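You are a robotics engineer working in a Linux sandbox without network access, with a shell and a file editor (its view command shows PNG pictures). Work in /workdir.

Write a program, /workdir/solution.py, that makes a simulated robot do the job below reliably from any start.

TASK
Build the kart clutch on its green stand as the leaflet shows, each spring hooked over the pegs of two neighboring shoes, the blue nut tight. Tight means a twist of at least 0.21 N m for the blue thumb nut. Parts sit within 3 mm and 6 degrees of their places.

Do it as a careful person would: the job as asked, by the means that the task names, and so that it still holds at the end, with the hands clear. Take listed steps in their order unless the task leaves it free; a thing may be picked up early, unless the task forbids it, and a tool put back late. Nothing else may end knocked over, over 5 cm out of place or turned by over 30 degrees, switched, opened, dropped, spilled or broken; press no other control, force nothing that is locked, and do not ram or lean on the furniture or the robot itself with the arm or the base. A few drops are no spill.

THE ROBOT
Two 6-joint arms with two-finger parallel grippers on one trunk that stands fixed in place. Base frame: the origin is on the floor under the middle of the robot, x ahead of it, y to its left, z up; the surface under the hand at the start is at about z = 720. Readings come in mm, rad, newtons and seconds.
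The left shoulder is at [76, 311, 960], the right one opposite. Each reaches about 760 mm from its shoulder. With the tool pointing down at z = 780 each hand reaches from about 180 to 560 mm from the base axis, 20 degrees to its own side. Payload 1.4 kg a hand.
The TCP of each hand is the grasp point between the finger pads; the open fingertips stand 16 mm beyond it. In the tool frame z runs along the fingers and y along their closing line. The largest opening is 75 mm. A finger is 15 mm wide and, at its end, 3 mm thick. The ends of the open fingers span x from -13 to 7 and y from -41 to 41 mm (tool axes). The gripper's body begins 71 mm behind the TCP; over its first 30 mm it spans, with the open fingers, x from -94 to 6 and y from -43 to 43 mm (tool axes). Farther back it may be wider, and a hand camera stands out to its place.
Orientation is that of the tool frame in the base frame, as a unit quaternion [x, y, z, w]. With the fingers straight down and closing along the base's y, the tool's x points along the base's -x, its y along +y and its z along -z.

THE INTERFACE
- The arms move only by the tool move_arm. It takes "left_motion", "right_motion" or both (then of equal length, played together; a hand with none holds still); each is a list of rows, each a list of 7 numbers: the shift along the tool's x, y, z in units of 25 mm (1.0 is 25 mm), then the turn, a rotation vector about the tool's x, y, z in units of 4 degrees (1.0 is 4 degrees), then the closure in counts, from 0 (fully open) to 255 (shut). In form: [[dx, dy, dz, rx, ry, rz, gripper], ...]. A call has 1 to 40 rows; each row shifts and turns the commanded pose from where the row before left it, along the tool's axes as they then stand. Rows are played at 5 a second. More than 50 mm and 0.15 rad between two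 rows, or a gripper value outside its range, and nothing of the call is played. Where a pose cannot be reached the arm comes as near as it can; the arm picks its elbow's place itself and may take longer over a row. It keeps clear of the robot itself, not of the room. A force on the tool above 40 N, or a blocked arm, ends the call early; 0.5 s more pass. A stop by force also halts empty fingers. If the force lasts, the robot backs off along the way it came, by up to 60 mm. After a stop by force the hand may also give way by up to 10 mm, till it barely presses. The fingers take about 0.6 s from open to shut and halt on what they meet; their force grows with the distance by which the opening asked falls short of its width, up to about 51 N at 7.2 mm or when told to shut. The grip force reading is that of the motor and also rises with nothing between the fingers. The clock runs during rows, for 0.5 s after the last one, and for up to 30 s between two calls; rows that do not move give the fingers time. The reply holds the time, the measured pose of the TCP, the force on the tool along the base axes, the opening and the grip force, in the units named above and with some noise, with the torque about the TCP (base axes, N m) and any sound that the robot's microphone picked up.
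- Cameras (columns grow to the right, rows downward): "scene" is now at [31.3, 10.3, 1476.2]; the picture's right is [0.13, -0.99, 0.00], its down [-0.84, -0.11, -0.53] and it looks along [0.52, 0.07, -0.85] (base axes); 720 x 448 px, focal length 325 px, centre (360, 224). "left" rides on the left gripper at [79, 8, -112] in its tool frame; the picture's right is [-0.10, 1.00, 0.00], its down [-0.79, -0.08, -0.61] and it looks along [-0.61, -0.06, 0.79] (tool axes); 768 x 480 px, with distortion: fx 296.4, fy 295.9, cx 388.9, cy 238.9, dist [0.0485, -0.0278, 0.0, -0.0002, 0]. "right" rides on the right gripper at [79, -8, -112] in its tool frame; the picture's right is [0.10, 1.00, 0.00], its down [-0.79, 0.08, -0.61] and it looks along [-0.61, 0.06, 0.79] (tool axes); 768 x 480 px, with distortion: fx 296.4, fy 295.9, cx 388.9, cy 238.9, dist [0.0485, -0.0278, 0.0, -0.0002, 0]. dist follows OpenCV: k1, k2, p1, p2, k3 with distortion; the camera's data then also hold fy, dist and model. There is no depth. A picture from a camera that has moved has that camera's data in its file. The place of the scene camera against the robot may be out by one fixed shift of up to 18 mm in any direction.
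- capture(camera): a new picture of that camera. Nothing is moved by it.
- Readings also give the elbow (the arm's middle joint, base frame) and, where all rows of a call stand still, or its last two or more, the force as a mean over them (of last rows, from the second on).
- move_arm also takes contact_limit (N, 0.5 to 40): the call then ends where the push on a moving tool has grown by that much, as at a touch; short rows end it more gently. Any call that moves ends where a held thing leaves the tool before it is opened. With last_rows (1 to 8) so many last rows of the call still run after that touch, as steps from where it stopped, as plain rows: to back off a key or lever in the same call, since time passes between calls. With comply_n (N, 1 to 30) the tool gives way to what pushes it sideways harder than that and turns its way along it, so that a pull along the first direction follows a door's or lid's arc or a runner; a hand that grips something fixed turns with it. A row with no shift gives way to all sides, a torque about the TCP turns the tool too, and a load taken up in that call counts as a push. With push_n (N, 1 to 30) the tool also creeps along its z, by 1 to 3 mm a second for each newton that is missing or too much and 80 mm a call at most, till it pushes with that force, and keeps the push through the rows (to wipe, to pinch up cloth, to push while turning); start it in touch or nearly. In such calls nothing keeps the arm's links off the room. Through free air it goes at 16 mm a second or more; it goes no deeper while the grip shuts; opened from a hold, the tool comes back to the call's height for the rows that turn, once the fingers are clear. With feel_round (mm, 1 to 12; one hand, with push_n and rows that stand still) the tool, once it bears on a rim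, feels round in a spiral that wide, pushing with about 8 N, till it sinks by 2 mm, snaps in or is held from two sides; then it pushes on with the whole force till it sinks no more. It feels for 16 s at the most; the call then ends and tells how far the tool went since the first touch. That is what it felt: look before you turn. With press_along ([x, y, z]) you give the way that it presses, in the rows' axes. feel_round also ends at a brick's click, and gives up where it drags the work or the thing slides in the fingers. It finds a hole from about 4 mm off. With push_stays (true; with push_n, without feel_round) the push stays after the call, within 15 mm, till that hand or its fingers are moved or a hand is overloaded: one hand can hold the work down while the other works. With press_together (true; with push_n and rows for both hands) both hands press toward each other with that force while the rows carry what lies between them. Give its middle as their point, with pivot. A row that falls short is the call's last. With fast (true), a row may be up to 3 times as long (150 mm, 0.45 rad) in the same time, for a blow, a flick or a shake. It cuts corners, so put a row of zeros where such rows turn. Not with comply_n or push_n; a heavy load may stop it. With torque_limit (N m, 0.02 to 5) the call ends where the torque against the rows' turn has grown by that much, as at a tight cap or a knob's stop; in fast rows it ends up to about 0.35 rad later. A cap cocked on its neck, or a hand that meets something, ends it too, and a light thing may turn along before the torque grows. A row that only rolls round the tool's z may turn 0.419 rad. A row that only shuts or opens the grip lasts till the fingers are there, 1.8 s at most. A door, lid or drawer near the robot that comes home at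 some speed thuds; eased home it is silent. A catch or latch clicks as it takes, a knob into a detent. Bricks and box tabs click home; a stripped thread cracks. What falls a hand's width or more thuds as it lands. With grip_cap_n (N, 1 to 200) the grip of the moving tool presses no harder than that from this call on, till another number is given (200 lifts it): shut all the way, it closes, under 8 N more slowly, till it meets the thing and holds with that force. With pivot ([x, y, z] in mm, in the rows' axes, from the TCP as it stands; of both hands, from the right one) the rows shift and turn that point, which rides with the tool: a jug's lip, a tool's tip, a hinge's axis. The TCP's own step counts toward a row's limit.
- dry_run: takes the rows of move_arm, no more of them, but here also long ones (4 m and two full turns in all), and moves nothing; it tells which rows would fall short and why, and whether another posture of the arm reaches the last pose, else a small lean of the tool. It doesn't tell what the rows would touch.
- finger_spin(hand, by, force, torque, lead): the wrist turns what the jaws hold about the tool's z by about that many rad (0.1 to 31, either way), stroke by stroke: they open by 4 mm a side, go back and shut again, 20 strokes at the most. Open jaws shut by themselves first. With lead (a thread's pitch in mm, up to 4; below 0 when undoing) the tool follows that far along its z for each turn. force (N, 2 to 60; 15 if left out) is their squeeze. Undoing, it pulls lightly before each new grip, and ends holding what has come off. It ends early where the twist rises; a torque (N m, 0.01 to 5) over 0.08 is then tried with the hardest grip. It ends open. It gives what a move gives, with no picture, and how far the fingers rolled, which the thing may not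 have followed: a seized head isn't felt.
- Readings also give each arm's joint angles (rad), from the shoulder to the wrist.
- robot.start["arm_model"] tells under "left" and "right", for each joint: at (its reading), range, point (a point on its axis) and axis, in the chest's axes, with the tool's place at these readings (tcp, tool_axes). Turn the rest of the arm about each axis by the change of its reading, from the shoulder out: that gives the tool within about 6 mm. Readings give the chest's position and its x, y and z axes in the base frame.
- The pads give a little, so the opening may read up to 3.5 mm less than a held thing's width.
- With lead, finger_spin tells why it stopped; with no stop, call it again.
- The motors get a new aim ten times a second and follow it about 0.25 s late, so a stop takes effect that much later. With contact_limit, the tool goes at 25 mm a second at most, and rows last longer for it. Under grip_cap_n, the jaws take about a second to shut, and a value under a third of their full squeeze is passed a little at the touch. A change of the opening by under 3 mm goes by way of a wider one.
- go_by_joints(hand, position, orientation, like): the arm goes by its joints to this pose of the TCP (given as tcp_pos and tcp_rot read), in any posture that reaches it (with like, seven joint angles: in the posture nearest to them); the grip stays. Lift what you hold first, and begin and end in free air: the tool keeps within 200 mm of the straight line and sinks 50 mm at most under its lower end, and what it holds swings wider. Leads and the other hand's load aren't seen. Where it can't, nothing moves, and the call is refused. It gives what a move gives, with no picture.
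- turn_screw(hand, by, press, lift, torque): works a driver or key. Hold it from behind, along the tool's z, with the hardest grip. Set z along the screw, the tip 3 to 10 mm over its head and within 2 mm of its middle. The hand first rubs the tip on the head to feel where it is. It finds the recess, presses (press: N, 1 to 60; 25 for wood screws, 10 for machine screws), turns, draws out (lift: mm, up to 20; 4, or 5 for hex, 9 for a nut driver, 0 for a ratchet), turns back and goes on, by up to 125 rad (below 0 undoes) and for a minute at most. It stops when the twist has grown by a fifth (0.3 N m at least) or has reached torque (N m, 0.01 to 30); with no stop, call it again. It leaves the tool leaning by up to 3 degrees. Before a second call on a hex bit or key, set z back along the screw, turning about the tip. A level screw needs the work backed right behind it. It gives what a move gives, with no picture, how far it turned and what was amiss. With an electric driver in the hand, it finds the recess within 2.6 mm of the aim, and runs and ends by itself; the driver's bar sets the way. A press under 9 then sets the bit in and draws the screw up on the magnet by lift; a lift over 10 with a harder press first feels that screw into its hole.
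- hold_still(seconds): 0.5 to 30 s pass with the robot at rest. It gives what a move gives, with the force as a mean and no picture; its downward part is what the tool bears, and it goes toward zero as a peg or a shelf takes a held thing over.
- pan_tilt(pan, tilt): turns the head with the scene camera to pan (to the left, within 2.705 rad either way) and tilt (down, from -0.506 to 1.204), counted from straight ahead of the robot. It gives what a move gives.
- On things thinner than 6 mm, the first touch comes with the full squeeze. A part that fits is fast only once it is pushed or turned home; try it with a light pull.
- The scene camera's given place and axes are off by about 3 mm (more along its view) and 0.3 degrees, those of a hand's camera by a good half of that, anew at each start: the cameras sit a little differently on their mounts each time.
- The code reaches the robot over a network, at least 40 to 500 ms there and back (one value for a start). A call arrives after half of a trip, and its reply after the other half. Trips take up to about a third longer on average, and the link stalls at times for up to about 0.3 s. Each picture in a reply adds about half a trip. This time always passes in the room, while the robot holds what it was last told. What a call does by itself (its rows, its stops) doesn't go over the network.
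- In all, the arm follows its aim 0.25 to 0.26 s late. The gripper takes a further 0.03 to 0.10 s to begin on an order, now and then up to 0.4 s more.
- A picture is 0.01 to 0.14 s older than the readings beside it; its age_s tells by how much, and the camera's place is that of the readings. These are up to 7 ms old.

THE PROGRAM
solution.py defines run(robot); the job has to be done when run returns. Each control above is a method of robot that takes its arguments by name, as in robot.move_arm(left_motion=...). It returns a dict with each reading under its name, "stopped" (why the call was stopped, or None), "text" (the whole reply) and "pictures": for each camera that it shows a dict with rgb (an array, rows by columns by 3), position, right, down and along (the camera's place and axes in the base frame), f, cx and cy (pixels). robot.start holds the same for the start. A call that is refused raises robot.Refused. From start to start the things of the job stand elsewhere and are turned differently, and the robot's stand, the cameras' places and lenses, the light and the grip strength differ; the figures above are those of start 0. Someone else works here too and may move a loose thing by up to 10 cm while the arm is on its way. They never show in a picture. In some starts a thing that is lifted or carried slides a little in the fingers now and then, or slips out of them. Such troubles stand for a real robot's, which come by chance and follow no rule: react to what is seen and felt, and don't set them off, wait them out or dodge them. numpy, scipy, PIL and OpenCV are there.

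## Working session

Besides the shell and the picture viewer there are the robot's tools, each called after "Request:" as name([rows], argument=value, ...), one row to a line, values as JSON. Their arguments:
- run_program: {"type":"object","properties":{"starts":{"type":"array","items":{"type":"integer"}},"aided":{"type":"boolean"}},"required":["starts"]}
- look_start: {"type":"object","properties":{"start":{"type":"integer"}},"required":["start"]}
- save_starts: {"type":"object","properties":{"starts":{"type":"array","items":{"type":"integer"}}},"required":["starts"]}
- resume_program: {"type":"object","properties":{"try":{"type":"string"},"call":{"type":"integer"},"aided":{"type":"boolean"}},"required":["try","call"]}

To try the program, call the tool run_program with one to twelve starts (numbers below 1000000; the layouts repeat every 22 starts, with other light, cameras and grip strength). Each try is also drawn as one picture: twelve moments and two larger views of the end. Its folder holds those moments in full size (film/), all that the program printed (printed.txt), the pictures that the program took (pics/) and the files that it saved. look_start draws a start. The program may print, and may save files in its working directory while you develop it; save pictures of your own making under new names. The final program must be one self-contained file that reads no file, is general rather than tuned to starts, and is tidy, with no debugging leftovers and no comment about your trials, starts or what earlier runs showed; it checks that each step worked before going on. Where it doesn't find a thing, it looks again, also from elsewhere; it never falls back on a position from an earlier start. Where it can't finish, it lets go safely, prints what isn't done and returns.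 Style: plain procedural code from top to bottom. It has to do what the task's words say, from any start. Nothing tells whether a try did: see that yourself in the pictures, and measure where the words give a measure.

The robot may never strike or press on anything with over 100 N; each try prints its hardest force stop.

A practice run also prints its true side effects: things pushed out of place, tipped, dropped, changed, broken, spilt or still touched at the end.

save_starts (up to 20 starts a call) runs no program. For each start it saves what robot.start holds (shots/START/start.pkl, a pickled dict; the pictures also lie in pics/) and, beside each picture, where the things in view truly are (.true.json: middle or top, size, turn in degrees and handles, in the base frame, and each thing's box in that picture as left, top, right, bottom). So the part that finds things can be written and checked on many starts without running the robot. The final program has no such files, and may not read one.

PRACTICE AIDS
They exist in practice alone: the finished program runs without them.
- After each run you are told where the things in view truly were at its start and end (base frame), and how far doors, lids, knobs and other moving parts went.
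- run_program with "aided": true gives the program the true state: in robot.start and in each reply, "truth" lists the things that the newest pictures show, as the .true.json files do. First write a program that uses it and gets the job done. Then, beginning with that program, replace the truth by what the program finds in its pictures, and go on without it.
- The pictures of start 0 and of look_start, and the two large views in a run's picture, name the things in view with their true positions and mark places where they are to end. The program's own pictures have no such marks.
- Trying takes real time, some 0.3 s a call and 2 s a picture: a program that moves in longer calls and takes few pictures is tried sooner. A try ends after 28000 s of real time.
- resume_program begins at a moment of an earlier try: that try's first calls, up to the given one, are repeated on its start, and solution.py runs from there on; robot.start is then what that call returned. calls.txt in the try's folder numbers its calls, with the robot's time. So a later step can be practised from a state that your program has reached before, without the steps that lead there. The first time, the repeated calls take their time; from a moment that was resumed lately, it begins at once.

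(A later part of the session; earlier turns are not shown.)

```bash
cd /workdir && cat src/act.py src/plan.py
```

```text
def carried(hand):
    """The held part where the arm has it now."""
    arm = W.arm[hand]
    arm.held.T = tool(hand) @ inv(arm.grasp)
    return arm.held


def headroom(hand, poses, gap=18.0):
    """How far each pose has to rise for the hand and its load to pass over all things near."""
    arm = W.arm[hand]
    points = np.vstack(gripper_corners(75) + ([apply(inv(arm.grasp), arm.held.shape.tops * [1, 1, 0])] if arm.held else []))
    tops = np.vstack([apply(part.T, part.shape.tops) for part in W.things])
    needs = []
    for T in poses:
        p = apply(T, points)
        near = tops[np.linalg.norm(tops[:, :2] - T[:2, 3], axis=1) < 260]
        needs.append(np.where(cdist(p[:, :2], near[:, :2]) < 50, near[:, 2], TABLE).max(1, initial=TABLE + 38) + gap - p[:, 2])
    return np.maximum(np.max(needs, 1), [max(0, 10 - above_base(T)) for T in poses])


def travel(hand, T):
    """Goes straight up, across over all things, and stops above a pose, as low as is safe. An empty hand opens on the way."""
    arm = W.arm[hand]
    for other in SIDE:
        if other != hand:
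            park(other)
    arm.parked = False
    start = tool(hand)
    a, b = (shifted(P, rise * UP) for P, rise in zip((start, T), headroom(hand, (start, T))))
    poses = [a] + [true_tool(hand, q) for q in joint_path(hand, angles(hand, a), angles(hand, b), 40)]
    k = np.arange(len(poses))
    rises = (headroom(hand, poses) - 22 * np.maximum(0, abs(k[:, None] - k) - 1)).max(1)
    poses = [shifted(P, max(rise, 0) * UP) for P, rise in zip(poses, rises)]
    up = line(hand, start, poses[0], 30)
    across = [angles(hand, P) for P in poses[1:]] + (line(hand, poses[-1], b, 25) if rises[-1] > 3 else [])
    if arm.grip and not arm.held:
        drive(hand, up)
        up, arm.grip = [], 0.0
    if not drive(hand, up + across):
        raise Setback("the arm was stopped on its way")


def park(hand):
    if not W.arm[hand].parked:
        travel(hand, true_tool(hand, posture(hand, *PARK)))
        W.arm[hand].parked = True


def view_pose(hand, target, distance, azimuth, tilt):
    R = tool_axes(azimuth, tilt)
    return pose(R, target - R @ apply(W.mount[hand], unit([0, -0.35, 1]) * distance))


def inspect(target, distance):
    """Yields pictures of a place from as steeply above as the arms can get, each from another side."""
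    views = []
    for hand, azimuth, tilt in itertools.product(SIDE, AROUND[::2], TILTS[:-2]):
        T = view_pose(hand, target, distance, azimuth, tilt)
        cost = strain(hand, T) + 3 * tilt + 0.5 * W.arm[hand].parked
        if cost < math.inf and not W.arm[hand].held:
            views.append((cost, hand, T, unit(apply(T, W.mount[hand][:3, 3]) - target)))
    while views:
        _, hand, T, way = min(views, key=lambda view: view[0])
        travel(hand, T)
        yield shoot(hand)
        views = [(cost + 3 * (other != hand), other, T, w) for cost, other, T, w in views if w @ way < 0.88]


def missing(part):
    """Marks a loose thing's place as unknown."""
    part.sure, W.last_seen = part.kind == "stand", middle(part)
    return Setback("the %s is not where it was" % part.kind)


def orient(part):
    """Looks closely at the stand or the plate to see on which side its flat is."""
    for k, shot in enumerate(inspect(apply(part.T, [0, 0, part.shape.prisms[2].high]), 150)):
        if part.kind == "stand":
            measure_stand(shot)
        elif track(shot, part, 6) < FOUND:
            raise missing(part)
        part.flats += flat_side(shot, part)
        say("flat", part.kind, part.flats, math.degrees(heading(part.T[:, 0])))  #D
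        if k > 2 or k and np.diff(np.sort(part.flats))[-1] > 0.15:
            break
    side = np.argmax(part.flats)
    part.T, part.flats, part.oriented = part.T @ turn(QUARTERS[side]), np.roll(part.flats, -side), True


def tip_frame(T):
    """The level frame at the fingertips of a tool pose, with y along the fingers' closing line."""
    return turn(heading(T[:, 1]) - math.pi / 2, apply(T, TIP))


def best_fit(shot, part, frame, sigma, others, starts):
    """Fits a thing from several starts, given as shifts in the frame. Returns its best pose and how well that agrees."""
    fits = [fit(shot, [part], frame, sigma, others, 2.0, pose(None, frame[:3, :3] @ start)) for start in starts]
    move, agree = max(fits, key=lambda result: result[1])
    return move @ part.T, agree


def measure_held(hand, shot, fresh=False):
    """Fits the held part to a picture. Just gripped, its height is known; later it stays as it was, unless it has plainly slid or swung.
    Tells whether the grasp was changed."""
    arm = W.arm[hand]
    snap("held", shot, hand, fresh)  #D
    part, frame = carried(hand), tip_frame(tool(hand))
    others = neighbours(part, part.shape.radius + 20)
    spin = 0.015 if KINDS[part.kind].period else 1e-3
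    if fresh:
        least = 0.3
        T, agree = best_fit(shot, part, frame, [1.5, 0.5, 0.2, 0.003, 0.003, spin], others, [(x, 0, 0) for x in (0, -2.5, 2.5)])
        arm.agree = agree if agree > least else 1.0
    else:
        still = fit(shot, [part], frame, [0.15, 0.15, 0.1, 1e-3, 1e-3, 1e-3], others, 1.0)[1]
        least = max(0.4, still + (0.08 if still < arm.agree - 0.08 else 0.2))
        T, agree = best_fit(shot, part, frame, [0.5, 0.3, 3, 0.005, 0.03, spin], others, [(0, 0, z) for z in (0, 2.5, -2.5, -5)])
    change = inv(frame) @ T @ inv(part.T) @ frame  #D
    say("  held", "%.2f" % agree, change[:3, 3], np.degrees(rotvec(change[:3, :3])), "least %.2f" % least, "FRESH" if fresh else "SLID" if agree > least else "")  #D
    show(shot, [thing(part.kind, T if agree > least else part.T)], others, "held %.2f %.2f" % (agree, least))  #D
    if agree > least:
        arm.grasp = inv(T) @ tool(hand)
    return agree > least


def reach_down(plan):
    """Brings the open fingers down around a part, correcting for where the soft arm comes to rest. Returns the tool's pose on the part."""
    hand, part, grip = plan.hand, plan.part, plan.grip
    aim = np.zeros(3)
    for _ in range(4):
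        move(hand, shifted(stance(part) @ plan.G, aim + 16 * UP), 10, free=not aim.any())
        shot = shoot(hand)
        if any(part is other for other in W.built):
            measure_stand(shot)
        elif 0 < track(shot, part, 0) < FOUND:
            raise missing(part)
        T = stance(part) @ plan.G
        move(hand, shifted(T, aim - 4 * grip.touch * UP), 5, free=not grip.touch and not aim.any())
        frame = tip_frame(T)
        x, y, z = apply(inv(frame) @ tool(hand), TIP)
        say("  down", np.array([x, y, z]))  #D
        if abs(x) < 3 and abs(y) < grip.gape / 2 - 1.5 and (z < 1.5 if grip.touch else abs(z) < 2.2):
            break
        aim -= 0.6 * frame[:3, :3] @ np.clip([x, y, max(z, 0) if grip.touch else z], -4, 4) + 1e-6
    return T


def grip_part(plan):
    """Shuts the fingers on a part and works out how it sits between them."""
    hand, part, grip = plan.hand, plan.part, plan.grip
    arm = W.arm[hand]
    set_grip(hand, grip.width + grip.gape)
    T = reach_down(plan)
    set_grip(hand, 0)
    x, y, z = apply(inv(tip_frame(T)) @ tool(hand), TIP)
    say("  grip", arm.opening, grip.width, W.reply[hand + "_grasp_force"], np.array([x, y, z]))  #D
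    if not gripping(hand, grip.width):
        set_grip(hand, grip.width + grip.gape)
        raise missing(part)
    if not upright(part) and part.T[:3, 2] @ T[:3, 2] > 0:
        part.T = part.T @ pose(rot([math.pi, 0, 0]), [0, 0, part.shape.height])
    arm.grasp = inv(part.T) @ shifted(T, tip_frame(T)[:3, :3] @ [x, 0, 0 if grip.touch and z < 1.5 else z])


def pick(plan):
    """Takes a loose part."""
    hand, part = plan.hand, plan.part
    arm = W.arm[hand]
    W.tried.append((hand, stance(part) @ plan.G))
    travel(hand, shifted(stance(part) @ plan.G, 30 * UP))
    shot = shoot(hand)
    if track(shot, part, 8) < FOUND:
        raise missing(part)
    for other in without(neighbours(part, 60), *W.built):
        track(shot, other, 0)
    grip_part(plan)
    arm.held, arm.hold, arm.tilt, arm.standing, arm.direct, arm.mountable = part, plan.grip, plan.tilt, upright(part), plan.direct, plan.grip.final
    W.things = without(W.things, part)
    measure_held(hand, shoot(hand), fresh=True)
    arm.load = 9.81 * KINDS[part.kind].mass
    move(hand, shifted(tool(hand), 25 * UP), 10)
    W.tried.pop()


def let_go(hand, opening):
    arm = W.arm[hand]
    part = carried(hand)
    arm.held, arm.load = None, 0.0
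    W.things.append(part)
    set_grip(hand, opening)
    return part


def set_down(hand, T):
    """Puts the held part on the bench."""
    arm = W.arm[hand]
    T = shifted(T, max(0, -arm.hold.floor) * UP)
    travel(hand, T)
    move(hand, shifted(T, 6 * UP))
    move(hand, shifted(T, -4 * UP), 5, free=False)
    say("  set down", apply(tool(hand), TIP) - apply(T, TIP))  #D
    part = let_go(hand, arm.hold.width + 12)
    if upright(part):
        part.T = turn(heading(part.T[:, 0]), np.r_[part.T[:2, 3], TABLE])
    move(hand, shifted(tool(hand), 25 * UP), 10)
TILTS = np.radians([0, 12, -12, 24, -24, 36, 45, 51, 57])
UPEND = math.radians(50)
AROUND = np.radians(np.arange(0, 360, 15))
ALONG = np.radians([0, 180])
RELAY_COST = 4.0


def hold(at, floor, width, gape, ways=AROUND, touch=True, cost=0.0, final=True):
    """A way to hold a part: where, how high the fingertips are, its width there, and how much wider the fingers come down.
    touch: the fingertips rest on something. final: it can be mounted like this."""
    return SimpleNamespace(at=at, floor=floor, width=width, gape=gape, ways=ways, touch=touch, cost=cost, final=final)


HOLDS = {
    "spacer": [hold((0, 0), 0, 29.6, 12)],
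    "plate": [hold((0, 0), 4.8, 27.2, 11)],
    "shoe": [hold((PEG[0], 0), 16, 30.4, 10, ALONG), hold((0, 0), 3, 25.6, 14, ALONG + math.pi / 2, touch=False, final=False),
             hold(PEG, 16, 2.7, 10, cost=4, final=False), hold(PEG * [1, -1], 16, 2.7, 10, cost=4, final=False)],
    "weight": [hold((0, 0), 14, 8.8, 14, touch=False)],
    "spring": [hold((x, 0), 0, 7.1, 11, ALONG, cost=abs(x) / 10) for x in (0, -4, 4)],
    "bush": [hold((0, 0), 22, 24.7, 16, touch=False)],
    "guard": [hold((0, 0), 1.3, 32.6, 14)],
    "drum": [hold((0, 0), 37.5, 41, 14, AROUND[::2] + math.pi / 12, touch=False)],
    "washer": [hold((0, 0), -3, 29.4, 12, touch=False), hold((0, 0), 0, 29.4, 12, cost=1)],
    "nut": [hold((0, 0), 5, 31.8, 14, touch=False)],
}
LYING_HOLDS = {name: [hold((side * x, 0), floor, width, 12, [way], touch=not floor, final=False) for side, way in zip((-1, 1), ALONG)]
               for name, x, floor, width in (("weight", 6, 0, 8.8), ("bush", 8, 5, 24.7))}
MOUNTED_SHOE_HOLDS = [hold((PEG[0] + x, 0), 16, 30.4, 10, ALONG, cost=x / 4) for x in (2, 4)]


def stance(part):
    """The level frame in which a thing's holds are given."""
    if upright(part):
        return part.T
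    return turn(heading(part.T[:, 2]), middle(part) - part.shape.radius * UP)


def grip_pose(grip, way, tilt):
    R = tool_axes(way, tilt)
    x = np.clip(6.5 * math.tan(tilt), -4, 5)
    return pose(R, np.r_[grip.at, grip.floor + abs(math.sin(tilt)) * (6 - abs(x))] - R @ (TIP + [x, 0, 0]))


def strain(hand, T, spare=1.0):
    """How awkward a pose, and the way up from it, are for an arm. spare: how much of the usual reserve has to be left."""
    cost = 0.0
    for rise in (0, 90):
        q = ik(hand, shifted(T, rise * UP - W.model[hand][6:9]))
        room = margin(None if q is None else q - W.model[hand][:6])
        if room < 0.04 * spare or not rise and T[0, 3] < 400 and min(above_base(T), above_base(fk(hand, q - W.model[hand][:6]))) < 0:
            return math.inf
        cost = max(cost, 0.06 / max(room, 0.04) + 0.15 * q[5] ** 2 + 0.1 * q[0] ** 2 + 0.3 * (q[4] - math.pi / 2) ** 2)
    return cost


def cloud_near(at, things):
    """Points of the things that a hand working at a place could touch."""
    points = np.vstack([apply(part.T, part.shape.cloud) for part in things] + [np.zeros((0, 3))])
    away = np.linalg.norm(points[:, :2] - at[:2], axis=1)
    return points[(away < 190) & (points[:, 2] > at[2] - 30)]


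def crowding(T, opening, cloud, spare=1.0):
    if clearance(shifted(T, 2.5 * UP), opening, cloud) < 2.5 * spare - 1.5:
        return math.inf
    return 3 * max(0, 1 - clearance(shifted(T, 7 * UP), opening, cloud) / 6) ** 2


def mounting(hand, grip, G, seats, spare=1.0):
    """The easiest way to bring a part to one of the seats, held with the tool at G: cost, seat, its turn there, and the drop at the end."""
    best = SimpleNamespace(cost=math.inf)
    for seat in seats:
        for a in seat.step.turns - (heading(G[:, 1]) if len(seat.step.turns) > 2 else 0):
            T = seat.T @ turn(a) @ G
            cost = strain(hand, T, spare)
            for drop in seat.step.drops if cost < best.cost else ():
                total = cost + 0.15 * drop + crowding(shifted(T, drop * UP), grip.width + 4, seat.cloud, spare)
                if total < best.cost:
                    eye = apply(T, W.mount[hand][:3, 3]) + seat.step.depth * UP
                    total += 6 * max(0, math.acos(unit(eye - seat.T[:3, 3])[2]) - 0.6) * seat.step.aside
                    total += 2 * hidden(at_height(arc(5, seat.T[:2, 3]), seat.T[2, 3] + seat.step.depth + 3), eye, W.built[:1]).mean() * seat.step.aside
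                if total < best.cost:
                    best = SimpleNamespace(cost=total, hand=hand, step=seat.step, place=seat.place, turn=a, drop=drop)
    return best


def doubts(hand, part, T):
    """What speaks against taking a thing with the tool at T: it is hard to see from there, or that has failed before."""
    eye = apply(shifted(T, 30 * UP), W.mount[hand][:3, 3])
    covered = hidden(apply(part.T, part.shape.cloud[::8]) + UP, eye, neighbours(part, 60)).mean()
    alike = [other == hand and np.linalg.norm(P[:3, 3] - T[:3, 3]) < 20 and np.trace(P[:3, :3].T @ T[:3, :3]) > 2.85 for other, P in W.tried]
    return 6 * covered ** 2 + 3 * sum(alike)


def taking(part, seats, memo, bound=math.inf, holds=None):
    """The easiest way to take a thing: so that it can be mounted at once, or, with no seats given, just to shift it."""
    best = SimpleNamespace(cost=bound, hand=None)
    frame = stance(part)
    own = apply(part.T, part.shape.cloud)
    cloud = np.vstack([own, cloud_near(frame[:3, 3], [other for other in W.things if other is not part])])
    for k, grip in enumerate(holds or (HOLDS if upright(part) else LYING_HOLDS)[part.kind]):
        for tilt, hand, way in itertools.product(TILTS, SIDE, grip.ways) if grip.final or not seats else ():
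            cost = grip.cost + (tilt / 0.6) ** 2 * (1 if seats else 0.6) + 4 * (not upright(part) and tilt < UPEND) + 3 * (part.kind == "weight" and tilt < 0)
            key = (hand, k, tilt, way * (not seats or len(seats[0].step.turns) <= 2))
            if cost + memo.get(key, 0) >= best.cost:
                continue
            G = grip_pose(grip, way, tilt)
            cost += strain(hand, frame @ G)
            if seats and cost < best.cost:
                if key not in memo:
                    memo[key] = mounting(hand, grip, G, seats).cost
                cost += memo[key]
            if cost < best.cost:
                cost += crowding(frame @ G, grip.width + grip.gape, cloud)
            if cost < best.cost:
                cost += doubts(hand, part, frame @ G)
            if cost < best.cost and clearance(shifted(frame @ G, 2.5 * UP), grip.width + 4, own) > 0.5:
                best = SimpleNamespace(cost=cost, hand=hand, part=part, grip=grip, G=G, tilt=tilt, direct=bool(seats))
    return best


def choose(parts, seats):
    """Which of the parts to take next, and how."""
    memo, best = {}, SimpleNamespace(cost=math.inf, hand=None)
    for part in parts:
        plan = taking(part, seats, memo, best.cost)
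        best = plan if plan.hand else best
    for part in parts:
        plan = taking(part, [], {}, best.cost - RELAY_COST - 2 * W.relays)
        if plan.hand:
            plan.cost += RELAY_COST + 2 * W.relays
            best = plan
    return best


def free_places(hand, part):
    """Some clear places on the bench, handy for this arm and for the stand."""
    places = W.bench[:, :2]
    room = np.full(len(places), 200.0)
    for other in W.things:
        edge = apply(other.T, other.shape.cloud[::4])[:, :2]
        room = np.minimum(room, cdist(places, edge).min(1) - 0.3 * other.shape.height)
    chosen = []
    for hands in ([hand], SIDE, [hand], SIDE, [hand], SIDE):
        cost = sum(((np.linalg.norm(places - [60, 300 * SIDE[h]], axis=1) - 390) / 100) ** 2 for h in {hand, *hands})
        cost += (ramp(room - part.shape.radius, 70, 10) * 2) ** 2 + np.linalg.norm(places - W.built[0].T[:2, 3], axis=1) / 300
        cost[(room < part.shape.radius + 8) | (cdist(places, chosen + [[0, 0]]).min(1) < 50)] = math.inf
        if cost.min() < math.inf:
            chosen.append(places[cost.argmin()])
    return chosen


def relay(hand, seats):
    """Where to set the held part down so that it is easy to mount from there: the tool's pose."""
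    arm = W.arm[hand]
    part, memo, best = arm.held, {}, (math.inf, None)
    tilts = [arm.tilt] if arm.standing else [arm.tilt, arm.tilt - math.pi / 2][:1 + (arm.tilt > UPEND)]
    for place, tilt in itertools.product(free_places(hand, part), tilts):
        cloud = cloud_near(np.r_[place, TABLE], W.things)
        options = []
        for azimuth in AROUND[::2]:
            T = pose(tool_axes(azimuth, tilt))
            rested = thing(part.kind, T @ inv(arm.grasp))
            by = np.r_[place - middle(rested)[:2], TABLE - apply(rested.T, part.shape.points)[:, 2].min()]
            T, rested.T = shifted(T, by), shifted(rested.T, by)
            options.append((strain(hand, T) + crowding(shifted(T, max(0, -arm.hold.floor) * UP), arm.hold.width + 10, cloud), azimuth, T, rested))
        for cost, _, T, rested in sorted(options)[:1 if upright(rested) and not KINDS[part.kind].period else None]:
            if cost < best[0]:
                spare = 20 + 10 * (not upright(rested))
                cost += taking(rested, seats, memo, min(spare, best[0] - cost)).cost if upright(rested) else spare + taking(rested, [], {}, 20).cost
            if cost < best[0] - 1e-6:
                best = (cost, T)
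    if best[1] is None:
        raise Setback("there is no place to put the %s" % part.kind)
    return best[1]


def step(name, places, turns, depth, drops=(0,), aside=False):
    """One step of the leaflet: the part's places on the stand, the turns in which it fits, how deep it goes on, and how far it may be let fall.
    aside: its seats lie beside the shaft."""
    return SimpleNamespace(kind=name, places=places, turns=np.array(turns), depth=depth, drops=drops, aside=aside)


STEPS = [
    step("spacer", [turn(0, (0, 0, 30))], AROUND, 63.7, (1, 5, 9, 14)),
    step("plate", [turn(0, (0, 0, 38))], [0], 56),
    step("shoe", [turn(a) @ turn(0, (LUG, 0, 43)) for a in QUARTERS], [0], 12.5, aside=True),
    step("weight", [turn(a) @ turn(0, (LUG + POCKET[0], POCKET[1], 43)) for a in QUARTERS], AROUND, 15, (3, 6, 9), aside=True),
    step("spring", [turn(a + math.pi / 4) @ turn(math.pi / 2, (38.2, 0, 59)) for a in QUARTERS], ALONG, 3.3, aside=True),
    step("bush", [turn(0, (0, 0, 55))], AROUND, 38.3),
    step("guard", [turn(0, (0, 0, 68))], AROUND, 26.8),
    step("drum", [turn(0, (0, 0, 45))], AROUND, 16.5),
    step("washer", [turn(0, (0, 0, 95))], AROUND, 12, (0, 3.5)),
    step("nut", [turn(0, (0, 0, 97))], AROUND, 10.5),
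]
STEP = {this.kind: this for this in STEPS}


def seat_pose(this, k):
    """Where the part of a step belongs, by what is known of the parts that carry it."""
    T = W.built[0].T @ this.places[k]
    shoes = {part.place: part.T for part in W.built if part.kind == "shoe"}
    if this.kind == "weight":
        return shoes[k] @ turn(0, (*POCKET, 0))
    if this.kind == "spring":
        a, b = apply(shoes[k], [*PEG, 16]), apply(shoes[(k + 1) % 4], [*PEG * [1, -1], 16])
        return turn(heading(b - a), (a + b) / 2)
    if this.kind == "shoe":
        return next(part.T for part in W.built if part.kind == "plate") @ inv(STEP["plate"].places[0]) @ this.places[k]
    return T


def open_seats(this):
    taken = [part.place for part in W.built if part.kind == this.kind]
    seats = [SimpleNamespace(step=this, place=k, T=seat_pose(this, k)) for k in range(len(this.places)) if k not in taken]
    for seat in seats:
        seat.cloud = cloud_near(seat.T[:3, 3] + (HOLDS[this.kind][0].floor + 20) * UP, W.things)
    return seats
```

```bash
cd /workdir && cat src/know.py src/dbg.py src/e7.py mk.sh lg.py
```

```text
FOUND = 0.4


def at_height(xy, z):
    return np.c_[xy, np.full(len(xy), z)]


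def middle(part):
    return apply(part.T, [0, 0, part.shape.height / 2])


def upright(part):
    return part.T[2, 2] > 0.9


def without(things, *some):
    return [part for part in things if not any(part is other for other in some)]


def neighbours(part, within):
    return [other for other in without(W.things, part) if np.linalg.norm(middle(other)[:2] - middle(part)[:2]) < within + other.shape.radius]


def ground(xy):
    """The height of what a small thing would rest on at these places: the bench, the board with its ribs, the stand's base."""
    heights = np.zeros(len(xy))
    for base in W.things:
        if base.kind in ("board", "stand"):
            cell = np.clip(np.round((apply(inv(base.T), at_height(xy, TABLE))[:, :2] + base.shape.half) * 4).astype(int), 0, 8 * base.shape.half - 1)
            heights = np.maximum(heights, base.shape.relief[cell[:, 1], cell[:, 0]])
    return TABLE + heights


def stances(part, floor):
    """The poses in which a thing may rest at about its place, a list for each way to rest."""
    centre = np.r_[middle(part)[:2], floor]
    period = KINDS[part.kind].period
    ways = [[turn(a, centre) for a in np.arange(0, period or 1e-3, min(0.26, 4 / part.shape.radius))]]
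    if part.kind in ("weight", "bush"):
        ways.append([turn(a, centre) @ pose(rot([0, math.pi / 2, 0]), [-part.shape.height / 2, 0, part.shape.radius]) for a in np.arange(0, math.pi, 0.2)])
    return ways


def refit(shot, part, others, shift=3.0):
    """A resting thing's pose fitted to a picture, and how well that agrees."""
    spin = 0.1 if KINDS[part.kind].period or not upright(part) else 1e-4
    move, agree = fit(shot, [part], pose(None, middle(part)), [shift, shift, 0.1, 1e-3, 1e-3, spin], others)
    return move @ part.T, agree


def track(shot, part, radius):
    """Follows a thing whose way of resting is known to where a picture shows it. Tells how well that agrees: 0 if it is out of sight."""
    others = neighbours(part, part.shape.radius + 40)
    T, agree = refit(shot, thing(part.kind, search(shot, part, radius, [part.T], others) if radius else part.T), others)
    show(shot, [thing(part.kind, T)], others, "track %s %.2f" % (part.kind, agree))  #D
    if agree > FOUND:
        part.T = T
    return agree


def locate(shots, part, radius, least=0.36):
    """Finds out how a thing rests near its place: it is sought in the first picture and checked in the others."""
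    others = neighbours(part, part.shape.radius + 40)
    small, centre = part.shape.radius < 25, middle(part)[:2]
    floors = np.unique(ground(np.vstack([arc(radius + 5, centre), arc(radius / 2, centre), centre]))) if small else [TABLE]
    best = (part.T, 0.0)
    for floor in [z for z in floors if z < TABLE + 20]:
        for poses in stances(part, floor):
            found = thing(part.kind, search(shots[0], thing(part.kind, poses[0]), radius, poses, others))
            found.T, agree = refit(shots[0], found, others)
            agree = np.mean([agree] + [refit(shot, found, others, 2.0)[1] for shot in shots[1:]]) * (1 if upright(found) else 0.9)
            points = apply(found.T, part.shape.points)
            foot = points[points[:, 2] < points[:, 2].min() + 1, :2]
            if small and ground(np.vstack([foot, foot.mean(0)])).max() != floor:
                agree *= 0.7
            if agree > best[1]:
                best = (found.T, agree)
    show(shots[0], [thing(part.kind, best[0])], others, "%s %.2f" % (part.kind, best[1]))  #D
    part.sure = best[1] > least
    if part.sure:
        part.T = best[0]


def flat_side(shot, part):
    """For each quarter turn of the stand or the plate, how well the picture agrees with the flat of its shaft or bore."""
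    scores = []
    for a in QUARTERS:
        trial = thing(part.kind, part.T @ turn(a))
        points, along, at = visible_edges(shot, [trial])
        top = (part.shape.owner[at] == 2) & (part.shape.points[at, 2] == part.shape.prisms[2].high)
        agree = 0.0
        if top.sum() > 15:
            agree = align(shot, lambda move: (points[top], along[top]), pose(None, points[top].mean(0)), [0.4, 0.4, 0.3, 1e-3, 1e-3, 0.01], 1.2)[1]
        scores.append(agree)
        show(shot, [trial], (), "flat %.2f" % agree, around=part.shape.prisms[2].high)  #D
    return np.array(scores)


def best_views(shots, part):
    """The picture that shows a thing whole and largest, and the best one from another side."""
    def worth(shot):
        uv = np.round(project(shot, at_height(arc(part.shape.radius + 20, middle(part)[:2]), TABLE + 10))).astype(int)
        seen = shot.free[np.clip(uv[:, 1], 0, 479), np.clip(uv[:, 0], 0, 767)].mean() * ~hidden(at_height([middle(part)[:2]], TABLE + 18), shot.C[:3, 3], tall)[0]
        offset = shot.C[:3, 3] - middle(part)
        return seen ** 3 * offset[2] / (offset @ offset)

    tall = [other for other in neighbours(part, 60) if other.shape.height > 30]
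    worths = np.array([worth(shot) for shot in shots])
    first, *rest = [shots[k] for k in np.argsort(-worths) if worths[k] >= 0.3 * worths.max()]
    way = unit(first.C[:3, 3] - middle(part))
    return [first] + [shot for shot in rest if unit(shot.C[:3, 3] - middle(part)) @ way < 0.9][:1]


def first_look(shots, scene):
    """Finds all things in the scene picture, measures them in the hands' pictures, and lines the scene camera up with these."""
    wanted = {name: sort.count for name, sort in KINDS.items()}
    W.things, pairs = spot(scene, wanted, [])[0], []
    for part in W.things:
        if part.kind in ("stand", "drum", "plate", "guard", "nut", "spacer"):
            rough = middle(part)[:2]
            locate(best_views(shots, part)[:1], part, 45)
            pairs += [(rough, middle(part)[:2])] * bool(part.sure)
    A = cv2.estimateAffinePartial2D(*np.float32(pairs).transpose(1, 0, 2).copy(), ransacReprojThreshold=8)[0] if len(pairs) > 2 else None
    if A is not None:
        eye = scene.C[:3, 3]
        target = np.r_[A @ np.r_[eye[:2], 1], TABLE + (eye[2] - TABLE) * math.hypot(*A[:, 0])]
        W.head = turn(heading(A[:, 0]), target) @ pose(None, -eye)
        scene.C = W.head @ scene.C
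        say("head", target - eye, math.degrees(heading(A[:, 0])), [round(float(np.linalg.norm(A @ np.r_[a, 1] - b)), 1) for a, b in pairs])  #D
    W.things, W.bench = spot(scene, wanted, [])
    for part in W.things:
        locate(best_views(shots, part), part, 30 if part.kind == "board" else 12)
import pickle, os, time, glob, traceback
np.set_printoptions(precision=2, suppress=True, linewidth=190)
TILES = []
DEV = SimpleNamespace(calls=0, n=0, live=False, truth=None)
def say(*a): print('%4.0f' % (W.reply['t'] if hasattr(W, 'reply') else 0), *a, **({'file': DEV.log, 'flush': True} if DEV.live else {}))
def show(s, group, others=(), label='', size=320, around=None):
    P = visible_edges(s, group, others)[0]
    uv = project(s, P) if len(P) > 3 else project(s, np.array([middle(g) for g in group]))
    box = uv if around is None else project(s, apply(group[0].T, at_height(arc(14), around)))
    c = (box.min(0) + box.max(0)) / 2; h = max((box.max(0) - box.min(0)).max() / 2 + 10, 25); sc = size / 2 / h
    M = np.array([[sc, 0, size / 2 - sc * c[0]], [0, sc, size / 2 - sc * c[1]]])
    im = cv2.warpAffine(np.asarray(s.rgb, np.uint8), M, (size, size), flags=cv2.INTER_CUBIC); im = (255 * (im / 255.) ** .7).astype(np.uint8)
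    for p in (uv @ M[:, :2].T + M[:, 2])[:len(P)]: cv2.circle(im, tuple(np.round(p * 16).astype(int)), 9, (0, 255, 255), -1, cv2.LINE_AA, 4)
    cv2.putText(im, '%d t%d %s' % (len(TILES), W.reply['t'] if hasattr(W, 'reply') else 0, label), (3, 14), 0, .5, (255, 0, 255), 1, cv2.LINE_AA)
    TILES.append(cv2.imencode('.jpg', im[..., ::-1], [1, 85])[1]); LABELS.append((W.reply['t'] if hasattr(W, 'reply') else 0, label))
LABELS = []
def sounds(): return [l for l in W.reply["text"].split("\n") if not l.startswith(("left", "right", "chest", "head", "t:"))]
def tiles(name, T=None, cols=6, size=320):
    t = [cv2.resize(cv2.imdecode(x, 1), (size, size), interpolation=cv2.INTER_AREA) for x in (TILES if T is None else T)]; t += [0 * t[0]] * (-len(t) % cols)
    cv2.imwrite(name, np.vstack([np.hstack(t[i:i + cols]) for i in range(0, len(t), cols)]))
class Proxy:
    def __init__(self, robot): self.r = robot; self.start = robot.start; self.Refused = robot.Refused
    def __getattr__(self, name):
        def call(**kw):
            out = getattr(self.r, name)(**kw); DEV.calls += 1; DEV.truth = out.get('truth', DEV.truth)
            if name != 'capture':
                DEV.heard = [l for l in out['text'].split('\n') if not l.startswith(('left', 'right', 'chest', 'head', 't:'))]
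                if DEV.heard and not out['stopped']: say('HEARD', DEV.heard)
            CALLS.append((DEV.calls, name, kw, {k: v for k, v in out.items() if k not in ('pictures', 'truth')}, {h: ik(h, a.aim) for h, a in getattr(W, 'arm', {}).items()})); return out
        return call
def harness(robot):
    DEV.live = True; DEV.log = open('log.txt', 'w'); return Proxy(robot)
def flat_state():
    index = list(W.things) + [a.held for a in W.arm.values() if a.held]
    at = lambda p: next(i for i, o in enumerate(index) if o is p)
    s = {k: v for k, v in vars(W).items() if k not in ('robot', 'reply', 'things', 'built', 'arm')}
    arms = {h: {**vars(a), 'held': at(a.held) if a.held else None} for h, a in W.arm.items()}
    return s, [{k: v for k, v in vars(p).items() if k != 'shape'} for p in index], len(W.things), [at(p) for p in W.built], arms
def unflatten(state):
    s, parts, n, built, arms = state
    vars(W).update(s); index = [thing(p['kind'], p['T']) for p in parts]
    for a, p in zip(index, parts): vars(a).update(p)
    W.things, W.built = index[:n], [index[i] for i in built]
    W.arm = {h: SimpleNamespace(**{**a, 'held': None if a['held'] is None else index[a['held']]}) for h, a in arms.items()}
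SNAPS = []; JPG = {}
def snap(label, shot, *args):
    if not DEV.live: return
    if not hasattr(shot, 'key'): shot.key = len(JPG); JPG[shot.key] = cv2.imencode('.jpg', np.asarray(shot.rgb, np.uint8)[..., ::-1], [1, 96, cv2.IMWRITE_JPEG_SAMPLING_FACTOR, cv2.IMWRITE_JPEG_SAMPLING_FACTOR_444])[1]
    SNAPS.append((W.reply['t'], label, args, pickle.dumps(({k: v for k, v in vars(shot).items() if k not in ('rgb', 'soft', 'free')}, flat_state()))))
def unsnap(snaps, jpg, i):
    t, label, args, blob = snaps[i]; s, state = pickle.loads(blob); unflatten(state); W.reply = {'t': t}
    return prepare(SimpleNamespace(**s, rgb=cv2.imdecode(jpg[s['key']], 1)[..., ::-1]))
CKS = []; CALLS = []; DRIVES = []
def checkpoint(this):
    CKS.append(pickle.dumps((DEV.calls, {k: v for k, v in W.reply.items() if k not in ('pictures', 'text', 'truth')}, flat_state()))); say('#', DEV.calls, this.kind)
    if this.kind == globals().get('STOP_AT'): raise SystemExit
def restore(robot):
    if 'RESUME' not in globals(): return False
    DEV.calls, reply, state = pickle.loads(RESUME[0]); unflatten(state); W.robot, W.reply = robot, reply
    say('resumed', DEV.calls); return True
if 'run' in globals():
    real_run = globals().get('experiment', run)
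    def run(robot):
        try: real_run(robot)
        except SystemExit: pass
        except Exception: print(traceback.format_exc()[-700:]); say(traceback.format_exc())
        finally:
            say('end, cpu %.0f' % time.process_time()); pickle.dump((CKS, TILES, LABELS), open('dev.pkl', 'wb')); pickle.dump((CALLS, DRIVES), open('calls.pkl', 'wb')); pickle.dump((SNAPS, JPG), open('snaps.pkl', 'wb'))
def experiment(robot):
    robot = harness(robot); wake(robot); persist(1, begin)
    for this in STEPS[-2:]: persist(4, advance, this)
    persist(2, tighten)
    say("TIGHT")
    nut, grip = mounted("nut")[0], HOLDS["nut"][0]
    options = [(hand, tilt, shifted(grip_pose(grip, 0, tilt), 1.5 * UP)) for hand in SIDE for tilt in TILTS[[0, 1, 3, 5]]]
    hand, _, G = min(options, key=lambda option: strokes(option[0], option[2])[0] + (option[1] / 0.3) ** 2)
    _, begin_, length = strokes(hand, G)
    axis = seat_pose(STEP["nut"], 0)
    travel(hand, axis @ turn(begin_ - .3) @ G); set_grip(hand, 46); measure_stand(shoot(hand)); axis = seat_pose(STEP["nut"], 0)
    move(hand, axis @ turn(begin_ - .3) @ G, 6); set_grip(hand, 0)
    for a in np.repeat([.01, .02, .03, .04, .05, .06, .08, .1, .12, .15], 3):
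        before = tool(hand)
        drive(hand, [angles(hand, axis @ turn(-a) @ inv(axis) @ tool(hand))], free=False)
        shot = shoot(hand)
        say("  strip", a, "went %.4f" % -rotvec(tool(hand)[:3, :3] @ before[:3, :3].T)[2], W.reply[hand + "_wrist_torque"], W.arm[hand].opening, [(x["centre"], x["yaw"]) for x in (DEV.truth or []) if "nut" in x["name"]], DEV.heard)
    set_grip(hand, 46); withdraw()
#!/usr/bin/env python3
# mk.sh [final] [stop=kind] [resume=run:call] [extra=file]
import sys,pickle,py_compile
opt=dict((a.split('=')+[''])[:2] for a in sys.argv[1:])
parts=[open(f'/workdir/src/{n}.py').read().strip('\n') for n in 'kin cal shape hand see find mot know plan act fix nut job'.split() if __import__('os').path.exists(f'/workdir/src/{n}.py')]
if 'extra' in opt: parts.append(open(f"/workdir/src/{opt['extra']}.py").read())
s='\n\n\n'.join(parts)+'\n'
if 'final' in opt:
    out=[]
    for l in s.split('\n'):
        if l.endswith('#D'): continue
        out.append(l[4:-len('  #U')] if l.endswith('  #U') else l)
    s='\n'.join(out)
else:
    s+='\n\n'+open('/workdir/src/dbg.py').read()+f"STOP_AT={opt.get('stop')!r}\n"
    if 'resume' in opt:
        r,c=opt['resume'].split(':');cks=pickle.load(open(f'/workdir/runs/{r}/dev.pkl','rb'))[0]
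        s+='RESUME=%r\n'%[k for k in cks if pickle.loads(k)[0]==int(c)]
open('/workdir/solution.py','w').write(s);py_compile.compile('/workdir/solution.py',doraise=True)
# lg.py run [t0 t1]: one line per pick / mount
import sys,re
for run in sys.argv[1].split(','):
    print('==',run);cur='';n=0
    t0,t1=map(float,sys.argv[2:4]) if len(sys.argv)>2 else (0,1e9)
    def nums(s): return [float(x) for x in re.findall(r'-?\d+\.\d*(?:e-?\d+)?|-?\d+',s)]
    def v(x): return '('+','.join('%.1f'%a for a in x)+')'
    for l in open(f'runs/{run}/log.txt'):
        w=l.split()
        if len(w)<2 or not w[0].isdigit() or not t0<=int(w[0])<=t1: continue
        k=w[1];x=nums(l)[1:]
        if k=='pick':
            print(cur);m=re.search(r'(left|right) w (\S+) tilt (\S+)',l);cur='%s %s %s%s t%s'%(w[0],w[2],m[1][0],m[2],m[3]);n=0
        elif k=='grip': cur+=' g'+v(x[3:6])
        elif k=='held' and ' h' not in cur: cur+=' h%.2f'%x[0]+v(x[1:4])
        elif k=='held' and (max(map(abs,x[1:4]))>1.5 or x[0]<.35): cur+=' H%.2f'%x[0]+v(x[1:4])
        elif k=='mount' and len(w)>4 and w[4]=='cost': cur+=' M%s'%w[3];n=0
        elif k=='peck': n+=1;last=x[5:8]
        elif k=='slid': cur+=' p%d z%.1f'%(n,x[2]) if n else ' z%.1f'%x[2];n=0
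        elif k=='seated': cur+=' S%.2f'%x[0]+v(x[1:4])
        elif k in('relay','wiggled'): cur+=' '+k
        elif k in('SETBACK','STOP','seek','strokes','tight'): cur+=(' p%d'%n if n else '')+'\n     '+l.strip().split('; the comm')[0][:110];n=0
    print(cur)
```

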